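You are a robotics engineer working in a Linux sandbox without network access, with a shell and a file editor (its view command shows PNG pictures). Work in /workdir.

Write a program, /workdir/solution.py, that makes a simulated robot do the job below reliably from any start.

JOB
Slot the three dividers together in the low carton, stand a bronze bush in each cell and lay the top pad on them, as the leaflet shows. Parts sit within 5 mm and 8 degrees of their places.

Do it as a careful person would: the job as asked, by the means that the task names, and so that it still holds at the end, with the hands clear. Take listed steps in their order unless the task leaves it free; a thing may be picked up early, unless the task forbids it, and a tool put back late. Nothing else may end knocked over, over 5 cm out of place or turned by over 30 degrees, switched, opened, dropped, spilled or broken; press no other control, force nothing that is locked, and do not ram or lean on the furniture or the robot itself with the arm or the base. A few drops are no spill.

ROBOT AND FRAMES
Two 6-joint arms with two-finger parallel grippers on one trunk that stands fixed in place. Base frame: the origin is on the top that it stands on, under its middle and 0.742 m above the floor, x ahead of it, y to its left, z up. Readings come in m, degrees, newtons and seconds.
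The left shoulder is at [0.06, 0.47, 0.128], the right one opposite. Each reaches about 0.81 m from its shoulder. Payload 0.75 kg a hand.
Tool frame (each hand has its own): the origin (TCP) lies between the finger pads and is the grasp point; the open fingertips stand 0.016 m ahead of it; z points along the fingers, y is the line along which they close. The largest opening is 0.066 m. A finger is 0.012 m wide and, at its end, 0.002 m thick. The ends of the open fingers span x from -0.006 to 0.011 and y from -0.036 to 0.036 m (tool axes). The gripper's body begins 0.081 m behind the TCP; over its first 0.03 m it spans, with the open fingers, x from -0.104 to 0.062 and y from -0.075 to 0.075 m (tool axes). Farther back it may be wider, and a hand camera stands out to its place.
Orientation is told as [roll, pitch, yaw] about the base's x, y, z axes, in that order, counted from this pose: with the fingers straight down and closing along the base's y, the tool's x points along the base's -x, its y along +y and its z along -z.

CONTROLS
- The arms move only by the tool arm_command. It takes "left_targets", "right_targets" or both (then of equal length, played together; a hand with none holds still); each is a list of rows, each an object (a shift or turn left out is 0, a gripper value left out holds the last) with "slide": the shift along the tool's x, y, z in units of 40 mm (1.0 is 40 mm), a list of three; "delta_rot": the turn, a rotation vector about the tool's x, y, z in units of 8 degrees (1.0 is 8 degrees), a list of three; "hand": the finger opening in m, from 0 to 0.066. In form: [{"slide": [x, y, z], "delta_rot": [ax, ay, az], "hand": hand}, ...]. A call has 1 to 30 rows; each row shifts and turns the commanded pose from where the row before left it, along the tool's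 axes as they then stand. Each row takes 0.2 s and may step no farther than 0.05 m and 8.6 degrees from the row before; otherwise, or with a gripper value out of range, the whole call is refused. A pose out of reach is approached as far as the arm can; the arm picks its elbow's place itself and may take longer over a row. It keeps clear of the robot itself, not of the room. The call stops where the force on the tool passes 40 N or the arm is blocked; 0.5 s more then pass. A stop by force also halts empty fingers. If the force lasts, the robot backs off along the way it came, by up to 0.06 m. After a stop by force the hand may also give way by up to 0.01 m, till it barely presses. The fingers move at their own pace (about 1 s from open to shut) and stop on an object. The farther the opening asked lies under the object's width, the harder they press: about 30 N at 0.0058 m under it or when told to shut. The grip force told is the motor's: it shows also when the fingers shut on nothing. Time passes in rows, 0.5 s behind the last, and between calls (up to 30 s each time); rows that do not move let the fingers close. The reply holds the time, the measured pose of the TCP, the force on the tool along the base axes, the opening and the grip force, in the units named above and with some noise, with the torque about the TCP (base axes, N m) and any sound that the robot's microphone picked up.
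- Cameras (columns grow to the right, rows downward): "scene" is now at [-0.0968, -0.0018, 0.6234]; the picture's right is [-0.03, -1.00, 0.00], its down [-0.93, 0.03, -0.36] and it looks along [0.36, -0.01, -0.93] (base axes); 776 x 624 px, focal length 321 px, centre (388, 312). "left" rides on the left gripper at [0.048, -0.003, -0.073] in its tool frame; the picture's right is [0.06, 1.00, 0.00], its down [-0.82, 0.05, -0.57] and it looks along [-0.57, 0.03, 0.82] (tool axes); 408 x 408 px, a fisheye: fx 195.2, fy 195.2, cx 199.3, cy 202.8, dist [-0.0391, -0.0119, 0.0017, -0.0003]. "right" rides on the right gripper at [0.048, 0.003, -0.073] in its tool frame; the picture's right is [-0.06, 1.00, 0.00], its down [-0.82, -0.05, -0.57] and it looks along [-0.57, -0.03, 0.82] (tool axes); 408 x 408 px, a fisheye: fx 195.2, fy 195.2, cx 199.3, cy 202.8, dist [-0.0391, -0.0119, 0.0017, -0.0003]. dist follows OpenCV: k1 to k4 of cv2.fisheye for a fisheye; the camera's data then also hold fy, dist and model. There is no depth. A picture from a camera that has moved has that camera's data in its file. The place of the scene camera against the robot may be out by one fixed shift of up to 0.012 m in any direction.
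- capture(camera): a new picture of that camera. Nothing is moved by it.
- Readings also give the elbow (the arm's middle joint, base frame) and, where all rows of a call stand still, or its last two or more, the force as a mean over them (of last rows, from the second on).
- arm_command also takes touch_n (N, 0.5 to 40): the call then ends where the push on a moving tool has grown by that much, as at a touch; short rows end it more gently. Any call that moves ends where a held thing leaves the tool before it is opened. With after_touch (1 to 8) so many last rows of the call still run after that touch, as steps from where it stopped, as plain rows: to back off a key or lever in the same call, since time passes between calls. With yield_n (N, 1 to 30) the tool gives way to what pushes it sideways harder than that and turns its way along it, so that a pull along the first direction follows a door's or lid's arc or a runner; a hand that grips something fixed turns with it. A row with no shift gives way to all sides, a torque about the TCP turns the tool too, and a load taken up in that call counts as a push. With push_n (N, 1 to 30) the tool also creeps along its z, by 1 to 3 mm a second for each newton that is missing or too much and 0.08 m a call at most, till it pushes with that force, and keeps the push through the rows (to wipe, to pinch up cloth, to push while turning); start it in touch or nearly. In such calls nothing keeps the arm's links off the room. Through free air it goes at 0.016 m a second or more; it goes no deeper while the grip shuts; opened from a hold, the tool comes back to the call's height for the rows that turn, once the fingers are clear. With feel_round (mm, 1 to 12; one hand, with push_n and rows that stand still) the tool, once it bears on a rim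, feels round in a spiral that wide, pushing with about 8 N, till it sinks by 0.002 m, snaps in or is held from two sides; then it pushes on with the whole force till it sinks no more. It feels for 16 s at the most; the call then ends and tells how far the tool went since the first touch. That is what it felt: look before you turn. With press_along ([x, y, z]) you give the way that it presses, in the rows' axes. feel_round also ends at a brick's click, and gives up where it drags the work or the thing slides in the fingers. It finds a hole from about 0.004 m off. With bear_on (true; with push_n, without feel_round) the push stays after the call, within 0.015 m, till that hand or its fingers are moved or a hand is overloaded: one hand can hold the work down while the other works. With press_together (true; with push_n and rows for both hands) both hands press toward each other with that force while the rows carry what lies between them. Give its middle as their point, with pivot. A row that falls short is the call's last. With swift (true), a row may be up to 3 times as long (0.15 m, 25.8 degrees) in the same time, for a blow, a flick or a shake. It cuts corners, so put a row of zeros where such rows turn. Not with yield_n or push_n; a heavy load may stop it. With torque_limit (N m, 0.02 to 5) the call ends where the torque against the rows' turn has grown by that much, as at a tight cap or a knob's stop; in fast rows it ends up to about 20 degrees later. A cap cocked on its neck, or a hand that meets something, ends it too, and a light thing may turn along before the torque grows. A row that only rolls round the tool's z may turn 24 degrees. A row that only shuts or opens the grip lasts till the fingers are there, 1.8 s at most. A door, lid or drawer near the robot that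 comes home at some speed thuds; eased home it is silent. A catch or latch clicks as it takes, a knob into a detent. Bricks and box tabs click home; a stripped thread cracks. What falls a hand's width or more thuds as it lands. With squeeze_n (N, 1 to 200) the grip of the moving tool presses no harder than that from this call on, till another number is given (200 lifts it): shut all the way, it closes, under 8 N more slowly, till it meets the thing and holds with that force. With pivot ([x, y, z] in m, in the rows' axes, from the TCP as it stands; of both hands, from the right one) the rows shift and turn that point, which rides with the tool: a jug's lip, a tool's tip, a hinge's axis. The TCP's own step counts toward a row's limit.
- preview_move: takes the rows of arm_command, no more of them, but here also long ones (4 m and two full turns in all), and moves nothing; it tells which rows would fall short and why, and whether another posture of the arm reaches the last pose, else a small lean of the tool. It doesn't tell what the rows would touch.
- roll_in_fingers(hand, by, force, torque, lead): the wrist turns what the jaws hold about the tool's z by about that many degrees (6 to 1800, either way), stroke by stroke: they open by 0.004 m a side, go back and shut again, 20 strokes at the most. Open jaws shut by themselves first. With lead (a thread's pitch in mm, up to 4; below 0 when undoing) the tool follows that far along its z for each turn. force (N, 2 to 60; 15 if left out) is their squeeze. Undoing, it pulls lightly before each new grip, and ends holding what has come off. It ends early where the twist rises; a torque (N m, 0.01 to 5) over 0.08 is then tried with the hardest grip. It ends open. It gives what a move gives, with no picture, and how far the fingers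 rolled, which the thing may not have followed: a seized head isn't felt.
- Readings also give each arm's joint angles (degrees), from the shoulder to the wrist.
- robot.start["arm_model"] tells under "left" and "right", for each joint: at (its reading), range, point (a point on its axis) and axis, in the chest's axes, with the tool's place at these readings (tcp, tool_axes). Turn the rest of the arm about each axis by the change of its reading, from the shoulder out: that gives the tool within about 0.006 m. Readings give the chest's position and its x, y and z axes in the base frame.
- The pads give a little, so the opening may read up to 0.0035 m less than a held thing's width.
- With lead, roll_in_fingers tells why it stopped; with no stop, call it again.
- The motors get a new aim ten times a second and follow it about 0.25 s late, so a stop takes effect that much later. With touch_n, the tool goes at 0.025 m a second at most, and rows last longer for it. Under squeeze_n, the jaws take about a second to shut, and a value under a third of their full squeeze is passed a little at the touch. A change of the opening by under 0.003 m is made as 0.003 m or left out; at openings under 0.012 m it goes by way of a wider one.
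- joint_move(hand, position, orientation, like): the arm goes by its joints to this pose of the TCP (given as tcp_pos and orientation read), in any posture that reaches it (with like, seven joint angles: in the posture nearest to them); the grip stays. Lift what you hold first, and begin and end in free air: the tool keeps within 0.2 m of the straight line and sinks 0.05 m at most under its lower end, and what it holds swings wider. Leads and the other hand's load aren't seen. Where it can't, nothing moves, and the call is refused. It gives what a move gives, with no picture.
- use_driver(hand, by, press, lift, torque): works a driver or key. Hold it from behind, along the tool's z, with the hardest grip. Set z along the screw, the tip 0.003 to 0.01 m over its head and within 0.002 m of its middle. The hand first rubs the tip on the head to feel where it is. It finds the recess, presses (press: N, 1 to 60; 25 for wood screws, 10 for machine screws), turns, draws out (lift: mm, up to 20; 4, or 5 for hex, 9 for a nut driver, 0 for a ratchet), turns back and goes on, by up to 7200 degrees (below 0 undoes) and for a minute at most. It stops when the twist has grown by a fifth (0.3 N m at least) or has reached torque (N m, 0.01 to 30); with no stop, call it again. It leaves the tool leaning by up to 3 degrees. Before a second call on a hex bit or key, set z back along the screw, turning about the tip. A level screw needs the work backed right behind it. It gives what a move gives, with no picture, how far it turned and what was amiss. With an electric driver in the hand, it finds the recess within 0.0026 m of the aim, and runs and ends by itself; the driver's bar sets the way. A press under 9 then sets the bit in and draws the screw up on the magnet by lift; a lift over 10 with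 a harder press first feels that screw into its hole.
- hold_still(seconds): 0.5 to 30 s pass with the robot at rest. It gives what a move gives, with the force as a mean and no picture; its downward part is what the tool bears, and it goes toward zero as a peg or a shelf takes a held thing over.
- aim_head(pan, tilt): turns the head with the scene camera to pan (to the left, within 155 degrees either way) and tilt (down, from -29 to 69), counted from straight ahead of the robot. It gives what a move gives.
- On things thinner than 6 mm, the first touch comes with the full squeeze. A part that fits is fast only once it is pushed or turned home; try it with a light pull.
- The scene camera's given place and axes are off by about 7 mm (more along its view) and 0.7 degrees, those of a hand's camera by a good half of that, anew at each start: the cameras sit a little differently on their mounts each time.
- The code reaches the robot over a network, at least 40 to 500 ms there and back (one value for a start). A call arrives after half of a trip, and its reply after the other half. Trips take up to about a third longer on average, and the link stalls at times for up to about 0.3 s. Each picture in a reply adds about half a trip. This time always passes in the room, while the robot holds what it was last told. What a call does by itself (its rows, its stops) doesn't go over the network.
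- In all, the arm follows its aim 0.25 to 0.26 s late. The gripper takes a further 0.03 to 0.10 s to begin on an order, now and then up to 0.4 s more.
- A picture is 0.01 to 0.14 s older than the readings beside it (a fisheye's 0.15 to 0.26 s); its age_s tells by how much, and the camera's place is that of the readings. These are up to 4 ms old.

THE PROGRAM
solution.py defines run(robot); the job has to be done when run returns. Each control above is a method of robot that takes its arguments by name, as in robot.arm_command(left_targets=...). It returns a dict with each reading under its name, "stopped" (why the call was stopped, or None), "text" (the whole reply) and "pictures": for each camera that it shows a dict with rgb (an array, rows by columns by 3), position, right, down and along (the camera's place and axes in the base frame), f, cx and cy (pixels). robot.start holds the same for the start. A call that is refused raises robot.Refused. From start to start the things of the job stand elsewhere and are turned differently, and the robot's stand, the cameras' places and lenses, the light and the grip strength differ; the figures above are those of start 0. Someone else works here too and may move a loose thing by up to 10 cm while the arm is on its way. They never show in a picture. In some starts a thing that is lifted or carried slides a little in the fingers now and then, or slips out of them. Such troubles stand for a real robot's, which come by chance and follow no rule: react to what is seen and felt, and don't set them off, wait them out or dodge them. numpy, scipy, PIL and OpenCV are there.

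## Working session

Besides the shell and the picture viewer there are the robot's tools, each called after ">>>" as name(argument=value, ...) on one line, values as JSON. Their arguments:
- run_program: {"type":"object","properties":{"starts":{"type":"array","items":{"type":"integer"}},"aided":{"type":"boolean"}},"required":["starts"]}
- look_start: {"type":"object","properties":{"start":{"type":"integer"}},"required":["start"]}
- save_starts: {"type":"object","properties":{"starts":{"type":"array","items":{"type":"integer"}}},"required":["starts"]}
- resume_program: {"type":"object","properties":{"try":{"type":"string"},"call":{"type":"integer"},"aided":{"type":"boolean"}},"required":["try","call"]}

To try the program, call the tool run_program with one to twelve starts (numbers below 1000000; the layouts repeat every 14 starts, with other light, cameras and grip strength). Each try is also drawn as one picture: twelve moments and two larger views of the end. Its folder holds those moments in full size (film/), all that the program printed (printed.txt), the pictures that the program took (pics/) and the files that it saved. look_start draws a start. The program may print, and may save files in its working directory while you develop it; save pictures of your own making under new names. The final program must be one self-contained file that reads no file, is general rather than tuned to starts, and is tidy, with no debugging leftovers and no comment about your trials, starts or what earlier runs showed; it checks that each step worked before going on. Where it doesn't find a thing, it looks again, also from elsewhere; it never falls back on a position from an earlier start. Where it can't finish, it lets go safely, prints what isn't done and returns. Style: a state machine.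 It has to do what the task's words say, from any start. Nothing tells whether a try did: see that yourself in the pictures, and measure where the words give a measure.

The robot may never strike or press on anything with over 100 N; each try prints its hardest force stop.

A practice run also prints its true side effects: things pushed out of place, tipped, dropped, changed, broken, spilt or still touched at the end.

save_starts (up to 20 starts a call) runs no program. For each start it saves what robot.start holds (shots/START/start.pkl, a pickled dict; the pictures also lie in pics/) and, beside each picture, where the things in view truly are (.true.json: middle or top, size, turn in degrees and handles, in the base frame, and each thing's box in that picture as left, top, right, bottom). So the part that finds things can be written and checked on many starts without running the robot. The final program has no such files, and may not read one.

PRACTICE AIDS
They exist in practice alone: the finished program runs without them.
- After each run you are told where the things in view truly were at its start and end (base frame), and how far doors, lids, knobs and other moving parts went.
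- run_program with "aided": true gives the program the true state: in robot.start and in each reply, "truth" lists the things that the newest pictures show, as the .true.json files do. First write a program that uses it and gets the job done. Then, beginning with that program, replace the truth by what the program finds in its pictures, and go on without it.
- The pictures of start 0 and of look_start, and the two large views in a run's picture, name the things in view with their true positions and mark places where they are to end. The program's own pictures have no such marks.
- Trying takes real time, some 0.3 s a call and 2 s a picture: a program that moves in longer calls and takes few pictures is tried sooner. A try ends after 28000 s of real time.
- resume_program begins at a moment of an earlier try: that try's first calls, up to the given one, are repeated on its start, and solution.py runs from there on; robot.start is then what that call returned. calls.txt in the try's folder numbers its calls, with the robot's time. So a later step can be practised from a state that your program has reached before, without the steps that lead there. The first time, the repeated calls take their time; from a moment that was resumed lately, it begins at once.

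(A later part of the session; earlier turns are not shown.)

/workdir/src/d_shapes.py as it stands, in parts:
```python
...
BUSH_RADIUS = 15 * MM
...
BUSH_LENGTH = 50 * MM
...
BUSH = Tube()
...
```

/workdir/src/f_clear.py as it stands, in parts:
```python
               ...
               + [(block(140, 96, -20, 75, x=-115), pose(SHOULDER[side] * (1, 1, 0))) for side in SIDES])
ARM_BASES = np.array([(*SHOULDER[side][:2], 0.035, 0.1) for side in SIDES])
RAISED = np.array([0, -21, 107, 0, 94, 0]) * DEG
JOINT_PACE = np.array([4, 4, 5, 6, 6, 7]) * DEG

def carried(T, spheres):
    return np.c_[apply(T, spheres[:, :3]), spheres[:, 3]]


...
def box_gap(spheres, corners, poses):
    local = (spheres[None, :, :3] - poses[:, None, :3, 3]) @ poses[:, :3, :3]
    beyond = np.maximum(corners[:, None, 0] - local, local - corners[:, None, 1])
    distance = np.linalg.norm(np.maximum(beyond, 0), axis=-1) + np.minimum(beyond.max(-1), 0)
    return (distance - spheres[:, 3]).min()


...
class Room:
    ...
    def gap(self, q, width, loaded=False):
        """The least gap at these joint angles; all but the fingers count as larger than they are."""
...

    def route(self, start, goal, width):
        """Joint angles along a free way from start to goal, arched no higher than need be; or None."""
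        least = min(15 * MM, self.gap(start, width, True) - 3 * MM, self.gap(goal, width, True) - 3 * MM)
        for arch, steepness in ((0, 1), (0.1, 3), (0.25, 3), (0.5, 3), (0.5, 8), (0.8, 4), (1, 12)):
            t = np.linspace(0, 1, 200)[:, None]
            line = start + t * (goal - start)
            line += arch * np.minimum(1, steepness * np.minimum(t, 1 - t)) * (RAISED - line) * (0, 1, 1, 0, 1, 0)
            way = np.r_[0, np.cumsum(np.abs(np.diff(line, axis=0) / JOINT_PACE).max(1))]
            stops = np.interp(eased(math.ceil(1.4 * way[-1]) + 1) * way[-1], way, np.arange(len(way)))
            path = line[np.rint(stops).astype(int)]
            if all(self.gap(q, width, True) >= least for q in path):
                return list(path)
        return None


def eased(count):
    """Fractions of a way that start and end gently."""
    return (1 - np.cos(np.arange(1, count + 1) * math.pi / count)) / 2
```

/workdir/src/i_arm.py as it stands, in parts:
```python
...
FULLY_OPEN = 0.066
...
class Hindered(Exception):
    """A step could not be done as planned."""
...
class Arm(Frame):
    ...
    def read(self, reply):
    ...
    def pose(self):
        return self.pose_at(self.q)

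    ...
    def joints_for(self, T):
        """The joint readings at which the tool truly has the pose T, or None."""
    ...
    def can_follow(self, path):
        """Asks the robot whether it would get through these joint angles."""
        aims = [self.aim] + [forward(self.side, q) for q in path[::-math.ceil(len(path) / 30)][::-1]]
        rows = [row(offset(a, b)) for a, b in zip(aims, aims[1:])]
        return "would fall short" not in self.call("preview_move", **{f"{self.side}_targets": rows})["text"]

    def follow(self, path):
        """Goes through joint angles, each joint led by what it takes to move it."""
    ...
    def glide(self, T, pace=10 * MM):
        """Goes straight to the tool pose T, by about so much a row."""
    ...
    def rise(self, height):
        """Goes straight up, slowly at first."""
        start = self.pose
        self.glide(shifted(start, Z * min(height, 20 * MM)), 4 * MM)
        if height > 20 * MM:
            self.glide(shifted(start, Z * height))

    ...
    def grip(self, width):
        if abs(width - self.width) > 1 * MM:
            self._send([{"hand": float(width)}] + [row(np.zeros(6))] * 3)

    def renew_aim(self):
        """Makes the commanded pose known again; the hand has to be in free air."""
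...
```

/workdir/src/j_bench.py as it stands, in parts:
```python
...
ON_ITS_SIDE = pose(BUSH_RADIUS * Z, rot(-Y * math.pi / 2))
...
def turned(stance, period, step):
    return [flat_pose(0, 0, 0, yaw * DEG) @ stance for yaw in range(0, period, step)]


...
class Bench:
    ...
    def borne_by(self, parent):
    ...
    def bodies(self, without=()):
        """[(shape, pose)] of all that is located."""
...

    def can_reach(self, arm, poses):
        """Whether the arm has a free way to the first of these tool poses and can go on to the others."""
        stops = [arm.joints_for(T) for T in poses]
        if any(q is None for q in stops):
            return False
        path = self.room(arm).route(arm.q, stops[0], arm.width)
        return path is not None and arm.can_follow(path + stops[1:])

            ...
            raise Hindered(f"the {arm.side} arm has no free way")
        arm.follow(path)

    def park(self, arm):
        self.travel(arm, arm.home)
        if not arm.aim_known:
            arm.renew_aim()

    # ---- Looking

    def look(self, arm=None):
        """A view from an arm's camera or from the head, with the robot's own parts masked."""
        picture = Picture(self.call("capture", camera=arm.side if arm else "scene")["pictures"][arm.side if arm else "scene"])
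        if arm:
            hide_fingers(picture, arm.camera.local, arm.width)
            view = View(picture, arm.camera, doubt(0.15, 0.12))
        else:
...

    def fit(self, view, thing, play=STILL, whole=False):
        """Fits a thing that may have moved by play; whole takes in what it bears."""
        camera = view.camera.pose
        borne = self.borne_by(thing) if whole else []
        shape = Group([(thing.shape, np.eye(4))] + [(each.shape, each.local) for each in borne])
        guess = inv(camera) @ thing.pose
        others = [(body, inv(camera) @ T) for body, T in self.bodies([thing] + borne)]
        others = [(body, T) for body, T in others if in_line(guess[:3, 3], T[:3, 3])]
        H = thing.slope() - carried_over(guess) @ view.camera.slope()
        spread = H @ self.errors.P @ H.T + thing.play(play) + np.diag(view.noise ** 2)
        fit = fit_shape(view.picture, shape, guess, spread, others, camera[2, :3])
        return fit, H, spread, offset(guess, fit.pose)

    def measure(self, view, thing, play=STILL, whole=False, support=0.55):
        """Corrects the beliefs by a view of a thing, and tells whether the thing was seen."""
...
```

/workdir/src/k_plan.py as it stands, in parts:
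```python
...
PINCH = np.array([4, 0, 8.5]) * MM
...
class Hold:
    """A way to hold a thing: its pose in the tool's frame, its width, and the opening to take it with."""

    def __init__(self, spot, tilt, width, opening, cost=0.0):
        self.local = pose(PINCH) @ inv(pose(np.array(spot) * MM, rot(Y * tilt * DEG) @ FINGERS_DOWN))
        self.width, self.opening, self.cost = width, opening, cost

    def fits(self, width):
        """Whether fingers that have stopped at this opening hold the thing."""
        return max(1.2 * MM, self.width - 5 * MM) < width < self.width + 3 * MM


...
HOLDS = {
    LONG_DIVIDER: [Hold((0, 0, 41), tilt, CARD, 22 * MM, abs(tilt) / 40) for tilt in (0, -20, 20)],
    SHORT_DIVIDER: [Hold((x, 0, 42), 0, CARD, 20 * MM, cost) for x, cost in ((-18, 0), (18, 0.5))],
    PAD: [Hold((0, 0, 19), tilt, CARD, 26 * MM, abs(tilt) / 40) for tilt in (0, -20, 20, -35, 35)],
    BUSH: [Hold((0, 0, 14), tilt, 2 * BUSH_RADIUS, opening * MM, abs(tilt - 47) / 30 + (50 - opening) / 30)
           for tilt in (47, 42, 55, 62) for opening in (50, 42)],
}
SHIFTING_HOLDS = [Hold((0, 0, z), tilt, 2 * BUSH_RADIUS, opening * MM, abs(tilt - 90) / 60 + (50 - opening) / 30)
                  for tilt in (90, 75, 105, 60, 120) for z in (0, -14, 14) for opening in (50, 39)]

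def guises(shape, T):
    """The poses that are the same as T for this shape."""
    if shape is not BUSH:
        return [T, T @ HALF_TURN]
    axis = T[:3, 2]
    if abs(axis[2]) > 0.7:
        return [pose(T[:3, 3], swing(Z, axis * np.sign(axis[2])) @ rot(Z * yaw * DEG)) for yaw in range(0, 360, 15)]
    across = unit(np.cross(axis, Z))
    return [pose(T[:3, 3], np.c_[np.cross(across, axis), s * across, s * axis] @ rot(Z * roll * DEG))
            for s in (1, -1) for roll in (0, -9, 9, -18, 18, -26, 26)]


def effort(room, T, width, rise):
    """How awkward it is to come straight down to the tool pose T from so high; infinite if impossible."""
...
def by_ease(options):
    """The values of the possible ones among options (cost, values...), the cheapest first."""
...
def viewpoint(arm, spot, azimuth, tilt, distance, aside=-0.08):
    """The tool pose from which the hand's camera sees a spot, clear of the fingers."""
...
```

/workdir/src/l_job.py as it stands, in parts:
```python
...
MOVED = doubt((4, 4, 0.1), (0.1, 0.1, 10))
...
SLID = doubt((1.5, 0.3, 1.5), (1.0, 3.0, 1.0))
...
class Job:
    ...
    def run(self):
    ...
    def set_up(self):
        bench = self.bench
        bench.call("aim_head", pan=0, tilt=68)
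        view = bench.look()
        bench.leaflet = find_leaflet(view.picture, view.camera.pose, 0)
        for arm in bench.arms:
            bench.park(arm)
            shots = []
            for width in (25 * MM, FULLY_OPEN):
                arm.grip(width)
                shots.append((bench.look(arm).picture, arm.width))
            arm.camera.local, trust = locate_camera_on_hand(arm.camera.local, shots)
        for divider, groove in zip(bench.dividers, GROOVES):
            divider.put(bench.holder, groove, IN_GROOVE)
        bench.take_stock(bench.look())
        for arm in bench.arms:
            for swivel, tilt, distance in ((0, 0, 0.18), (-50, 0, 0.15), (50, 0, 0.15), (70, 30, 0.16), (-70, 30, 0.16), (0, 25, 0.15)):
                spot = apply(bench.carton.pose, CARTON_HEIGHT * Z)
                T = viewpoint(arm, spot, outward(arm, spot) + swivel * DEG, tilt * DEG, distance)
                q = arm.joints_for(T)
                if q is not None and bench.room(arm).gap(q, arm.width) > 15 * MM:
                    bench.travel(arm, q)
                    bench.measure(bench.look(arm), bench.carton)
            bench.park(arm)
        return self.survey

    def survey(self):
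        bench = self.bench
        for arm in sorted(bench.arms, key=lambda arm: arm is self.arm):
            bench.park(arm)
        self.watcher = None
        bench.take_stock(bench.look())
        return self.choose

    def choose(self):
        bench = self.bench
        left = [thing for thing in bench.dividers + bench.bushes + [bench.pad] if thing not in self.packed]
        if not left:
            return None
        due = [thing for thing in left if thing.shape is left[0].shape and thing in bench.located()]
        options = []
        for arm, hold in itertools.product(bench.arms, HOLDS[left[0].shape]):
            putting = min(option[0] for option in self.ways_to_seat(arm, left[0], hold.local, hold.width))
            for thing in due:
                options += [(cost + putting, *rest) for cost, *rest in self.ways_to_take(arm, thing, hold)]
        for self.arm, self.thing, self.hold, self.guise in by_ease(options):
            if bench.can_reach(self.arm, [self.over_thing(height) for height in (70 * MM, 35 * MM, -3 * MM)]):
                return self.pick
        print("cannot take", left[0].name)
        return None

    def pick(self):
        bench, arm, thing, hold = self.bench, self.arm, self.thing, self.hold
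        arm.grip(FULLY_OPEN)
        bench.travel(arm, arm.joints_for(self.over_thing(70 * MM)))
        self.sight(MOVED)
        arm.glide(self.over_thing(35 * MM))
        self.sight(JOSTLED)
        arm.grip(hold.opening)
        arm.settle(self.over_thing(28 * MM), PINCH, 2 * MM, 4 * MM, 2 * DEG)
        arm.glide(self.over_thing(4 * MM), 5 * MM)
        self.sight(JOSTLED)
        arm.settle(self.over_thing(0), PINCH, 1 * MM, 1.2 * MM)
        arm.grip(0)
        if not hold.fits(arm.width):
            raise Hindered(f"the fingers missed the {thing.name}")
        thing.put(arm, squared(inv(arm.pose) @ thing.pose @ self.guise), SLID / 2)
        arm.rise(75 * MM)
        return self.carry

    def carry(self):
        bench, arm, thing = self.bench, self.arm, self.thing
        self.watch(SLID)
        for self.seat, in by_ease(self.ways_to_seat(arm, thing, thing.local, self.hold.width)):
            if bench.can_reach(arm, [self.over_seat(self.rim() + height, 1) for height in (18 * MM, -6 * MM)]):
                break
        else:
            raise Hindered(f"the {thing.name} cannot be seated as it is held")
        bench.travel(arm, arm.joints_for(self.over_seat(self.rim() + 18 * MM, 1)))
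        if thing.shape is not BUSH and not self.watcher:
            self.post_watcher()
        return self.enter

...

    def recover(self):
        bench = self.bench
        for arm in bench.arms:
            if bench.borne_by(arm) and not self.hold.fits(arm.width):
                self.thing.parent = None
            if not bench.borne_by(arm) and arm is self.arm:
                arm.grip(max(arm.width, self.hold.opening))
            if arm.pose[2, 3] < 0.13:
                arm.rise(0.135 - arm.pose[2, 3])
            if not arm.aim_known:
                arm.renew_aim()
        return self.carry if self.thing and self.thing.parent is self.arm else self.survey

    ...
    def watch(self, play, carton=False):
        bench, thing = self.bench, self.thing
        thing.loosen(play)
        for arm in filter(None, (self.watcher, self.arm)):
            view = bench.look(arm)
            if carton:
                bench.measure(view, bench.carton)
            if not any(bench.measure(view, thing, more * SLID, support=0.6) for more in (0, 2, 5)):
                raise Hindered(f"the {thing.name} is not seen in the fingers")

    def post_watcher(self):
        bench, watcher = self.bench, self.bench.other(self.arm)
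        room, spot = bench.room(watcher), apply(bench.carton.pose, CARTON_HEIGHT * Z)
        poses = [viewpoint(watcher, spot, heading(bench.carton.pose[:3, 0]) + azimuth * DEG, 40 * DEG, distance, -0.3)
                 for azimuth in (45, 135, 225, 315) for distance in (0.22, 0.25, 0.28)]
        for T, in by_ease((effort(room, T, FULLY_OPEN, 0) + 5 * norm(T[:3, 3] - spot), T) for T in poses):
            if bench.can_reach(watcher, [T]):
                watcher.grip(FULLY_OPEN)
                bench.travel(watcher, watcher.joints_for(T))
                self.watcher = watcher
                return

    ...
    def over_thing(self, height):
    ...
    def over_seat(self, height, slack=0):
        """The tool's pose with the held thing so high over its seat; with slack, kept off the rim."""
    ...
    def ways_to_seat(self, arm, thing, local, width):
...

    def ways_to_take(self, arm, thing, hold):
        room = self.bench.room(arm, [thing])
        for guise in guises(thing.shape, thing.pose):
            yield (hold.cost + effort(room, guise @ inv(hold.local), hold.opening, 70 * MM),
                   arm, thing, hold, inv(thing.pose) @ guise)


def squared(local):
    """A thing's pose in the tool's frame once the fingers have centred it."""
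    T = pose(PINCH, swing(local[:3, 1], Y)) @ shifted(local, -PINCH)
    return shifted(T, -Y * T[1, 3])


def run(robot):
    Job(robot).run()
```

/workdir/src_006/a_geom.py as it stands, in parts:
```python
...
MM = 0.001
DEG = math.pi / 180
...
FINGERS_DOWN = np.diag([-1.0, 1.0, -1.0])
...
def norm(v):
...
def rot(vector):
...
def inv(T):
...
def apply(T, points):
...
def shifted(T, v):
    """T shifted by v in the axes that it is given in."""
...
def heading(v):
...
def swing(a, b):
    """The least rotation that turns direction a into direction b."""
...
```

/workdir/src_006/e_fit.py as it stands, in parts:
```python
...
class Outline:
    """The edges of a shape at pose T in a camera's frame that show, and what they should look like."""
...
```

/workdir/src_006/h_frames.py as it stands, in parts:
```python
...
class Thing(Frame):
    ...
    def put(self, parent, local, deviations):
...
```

```bash
cd /workdir && python3 - <<'E'
p='/workdir/src/f_clear.py'; s=open(p).read()
a=s.index("    def route(self"); b=s.index("def eased")
s=s[:a]+'''    def routes(self, start, goal, width):
        """Free ways from start to goal, as lists of joint angles, the least arched first."""
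        least = min(15 * MM, self.gap(start, width, True) - 3 * MM, self.gap(goal, width, True) - 3 * MM)
        arches = ((0.1, 3), (0.25, 3), (0.5, 3), (0.5, 8), (0.8, 4), (1, 12))
        for (arch, steepness), toward in [((0, 1), RAISED), *itertools.product(arches, (RAISED, DRAWN_IN, REARED))]:
            t = np.linspace(0, 1, 200)[:, None]
            line = start + t * (goal - start)
            line += arch * np.minimum(1, steepness * np.minimum(t, 1 - t)) * (toward - line) * (0, 1, 1, 0, 1, 0)
            way = np.r_[0, np.cumsum(np.abs(np.diff(line, axis=0) / JOINT_PACE).max(1))]
            stops = np.interp(eased(math.ceil(1.4 * way[-1]) + 1) * way[-1], way, np.arange(len(way)))
            path = list(line[np.rint(stops).astype(int)])
            if all(self.gap(q, width, True) >= least for q in path):
                yield path


'''+s[b:]
s=s.replace("JOINT_PACE =","DRAWN_IN = np.array([0, -50, 125, 0, 85, 0]) * DEG\nREARED = np.array([0, -10, 75, 0, 94, 0]) * DEG\nJOINT_PACE =")
s=s.replace("0.035, 0.1)","0.035, 0.103)")
open(p,'w').write(s)

p='/workdir/src/j_bench.py'; s=open(p).read()
a=s.index("    def can_reach"); b=s.index("    # ---- Looking")
s=s[:a]+'''    def way(self, arm, stops):
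        """A free way to the first of these joint angles from which the arm can go on to the others, or None."""
        if any(q is None for q in stops):
            return None
        for path in itertools.islice(self.room(arm).routes(arm.q, stops[0], arm.width), 0, 9, 4):
            if arm.can_follow(path + stops[1:]):
                return path
        return None

    def can_reach(self, arm, poses):
        return self.way(arm, [arm.joints_for(T) for T in poses]) is not None

    def travel(self, arm, q):
        if q is None or np.abs(q - arm.q).max() > 1.5 * DEG:
            path = self.way(arm, [q])
            if path is None:
                raise Hindered(f"the {arm.side} arm has no free way")
            arm.follow(path)

    def park(self):
        """Takes both arms out of the way, first one that is not hemmed in."""
        first = self.arms[0]
        free = any(self.room(first).routes(first.q, first.home, first.width))
        for arm in self.arms if free else self.arms[::-1]:
            self.travel(arm, arm.home)
            if not arm.aim_known:
                arm.renew_aim()

'''+s[b:]
open(p,'w').write(s)

p='/workdir/src/k_plan.py'; s=open(p).read()
s=s.replace('''cost=0.0):
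        self.local = pose(PINCH) @ inv(pose(np.array(spot) * MM, rot(Y * tilt * DEG) @ FINGERS_DOWN))''','''cost=0.0, turn=0):
        tool = pose(np.array(spot) * MM, rot(X * turn * DEG) @ rot(Y * tilt * DEG) @ FINGERS_DOWN)
        self.local = pose(PINCH) @ inv(tool)''')
a=s.index("SHIFTING_HOLDS"); b=s.index("def guises")
s=s[:a]+'''# Holds that only serve to lay a bush where it can be taken properly: by its sides or by its ends.
SHIFTING_HOLDS = [hold for tilt in (90, 70, 110, 55, 125) for hold in (
    Hold((0, 0, 0), tilt, 2 * BUSH_RADIUS, 48 * MM, abs(tilt - 90) / 60),
    Hold((0, 0, 12), tilt, 2 * BUSH_RADIUS, 39 * MM, abs(tilt - 90) / 60 + 0.5),
    Hold((11, 0, 0), tilt, BUSH_LENGTH, 63 * MM, abs(tilt - 90) / 60 + 0.5, turn=90))]


'''+s[b:]
open(p,'w').write(s)

p='/workdir/src/l_job.py'; s=open(p).read()
s=s.replace('''        for arm in bench.arms:
            bench.park(arm)
            shots''','''        bench.park()
        for arm in bench.arms:
            shots''')
s=s.replace('''            bench.park(arm)
        return self.survey''','''            bench.park()
        self.spots = [thing.local[:2, 3] for thing in bench.borne_by(bench.table)]
        return self.survey''')
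s=s.replace('''        for arm in sorted(bench.arms, key=lambda arm: arm is self.arm):
            bench.park(arm)
''','''        bench.park()
''')
a=s.index("        options = []\n"); b=s.index("    def pick(")
s=s[:a]+'''        options = []
        for arm, hold in itertools.product(bench.arms, HOLDS[left[0].shape]):
            putting = min(option[0] for option in self.ways_to_seat(arm, left[0], hold.local, hold.width))
            for thing in due:
                options += [(cost + putting, *rest) for cost, *rest in self.ways_to_take(arm, thing, thing.pose, hold)]
        if self.adopt(options):
            return self.pick
        if left[0].shape is BUSH and self.adopt(way for arm, thing, hold in itertools.product(bench.arms, due, SHIFTING_HOLDS)
                                                for way in self.ways_to_take(arm, thing, thing.pose, hold)):
            return self.pick
        print("cannot take", left[0].name)
        return None

    def adopt(self, options):
        for self.arm, self.thing, self.hold, self.guise in by_ease(options)[:16]:
            if self.bench.can_reach(self.arm, [self.over_thing(height * MM) for height in (70, 45, 20, -3)]):
                return True
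        return False

'''+s[b:]
s=s.replace('''        self.watch(SLID)
        for self.seat, in''','''        self.watch(SLID)
        if self.hold in SHIFTING_HOLDS:
            return self.lay_aside
        for self.seat, in''')
s=s.replace('''    def recover(self):''','''    def lay_aside(self):
        bench, arm, thing = self.bench, self.arm, self.thing

        def over_place(height):
            return bench.table.pose @ shifted(place, Z * height) @ inv(thing.local)

        for place, in by_ease(self.ways_to_lay())[:16]:
            if bench.can_reach(arm, [over_place(50 * MM), over_place(0)]):
                break
        else:
            raise Hindered(f"there is no room to lay the {thing.name} down")
        bench.travel(arm, arm.joints_for(over_place(50 * MM)))
        arm.glide(over_place(8 * MM))
        self.watch(SLID)
        for height in (4 * MM, 1.5 * MM, -0.5 * MM):
            arm.glide(over_place(height), 2 * MM)
        arm.grip(self.hold.opening)
        thing.put(bench.table, place, MOVED / 2)
        arm.rise(70 * MM)
        return self.survey

    def ways_to_lay(self):
        bench, arm, thing = self.bench, self.arm, self.thing
        room = bench.room(arm)
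        for a, b in itertools.combinations_with_replacement(self.spots, 2):
            spot = pose((*(a + b) / 2, 0))
            if box_gap(carried(bench.table.pose @ spot, np.array([[0, 0, 50, 48]]) * MM), room.corners, room.poses) < 0:
                continue
            for stance in turned(ON_ITS_SIDE, 360, 30):
                T = bench.table.pose @ spot @ stance
                laying = effort(room, T @ inv(thing.local), self.hold.opening, 70 * MM)
                hold = HOLDS[BUSH][0]
                taking = min(effort(room, U @ inv(hold.local), hold.opening, 70 * MM) for U in (T, T @ pose(rotation=rot(X * math.pi))))
                yield laying + 2 * taking + norm(T[:3, 3] - thing.pose[:3, 3]), spot @ stance

    def recover(self):''')
s=s.replace('''    def ways_to_take(self, arm, thing, hold):
        room = self.bench.room(arm, [thing])
        for guise in guises(thing.shape, thing.pose):
            yield (hold.cost + effort(room, guise @ inv(hold.local), hold.opening, 70 * MM),
                   arm, thing, hold, inv(thing.pose) @ guise)''','''    def ways_to_take(self, arm, thing, T, hold):
        room = self.bench.room(arm, [thing])
        for guise in guises(thing.shape, T):
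            tool = guise @ inv(hold.local)
            yield (hold.cost + 2 * abs(tool[2, 1]) + effort(room, tool, hold.opening, 70 * MM),
                   arm, thing, hold, inv(T) @ guise)''')
a=s.index("def squared"); b=s.index("def run(robot)")
s=s[:a]+s[b:]
s=s.replace("squared(inv(arm.pose)","hold.squared(inv(arm.pose)")
a=s.index("        poses = [viewpoint(watcher"); b=s.index("            if bench.can_reach(watcher")
s=s[:a]+'''        face = (self.over_seat(0, 0.6) @ self.thing.local)[:3, 1]
        poses = [viewpoint(watcher, spot, heading(face) + azimuth * DEG, 40 * DEG, distance, -0.3)
                 for azimuth in (-40, -20, 0, 20, 40, 140, 160, 180, 200, 220) for distance in (0.22, 0.25, 0.28)]
        for T, in by_ease((effort(room, T, FULLY_OPEN, 0) + 5 * norm(T[:3, 3] - spot), T) for T in poses):
'''+s[b:]
s=s.replace('''            if not any(bench.measure(view, thing, more * SLID, support=0.6) for more in (0, 2, 5)):''','''            if bench.in_sight(view, thing) and not any(bench.measure(view, thing, more * SLID) for more in (0, 2, 5)):''')
open(p,'w').write(s)
p='/workdir/src/k_plan.py'; s=open(p).read()
s=s.replace('''    def fits(self''','''    def squared(self, local):
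        """The pose in the tool's frame that a thing takes from local as the fingers close on it."""
        error = local @ inv(self.local)
        error = pose(PINCH, swing(error[:3, 1], Y)) @ shifted(error, -PINCH)
        return shifted(error, -Y * apply(error, PINCH)[1]) @ self.local

    def fits(self''')
open(p,'w').write(s)
p='/workdir/src/j_bench.py'; s=open(p).read()
s=s.replace('''    def fit(self, view, thing''','''    def in_sight(self, view, thing):
        """Whether enough of a thing should show in a view to judge it by."""
        camera = view.camera.pose
        others = [(body, inv(camera) @ T) for body, T in self.bodies([thing])]
        return Outline(view.picture, thing.shape, inv(camera) @ thing.pose, others, camera[2, :3]).share.sum() > 10

    def fit(self, view, thing''')
open(p,'w').write(s)
E
./mk.sh
```

```text
1739 solution.py
```

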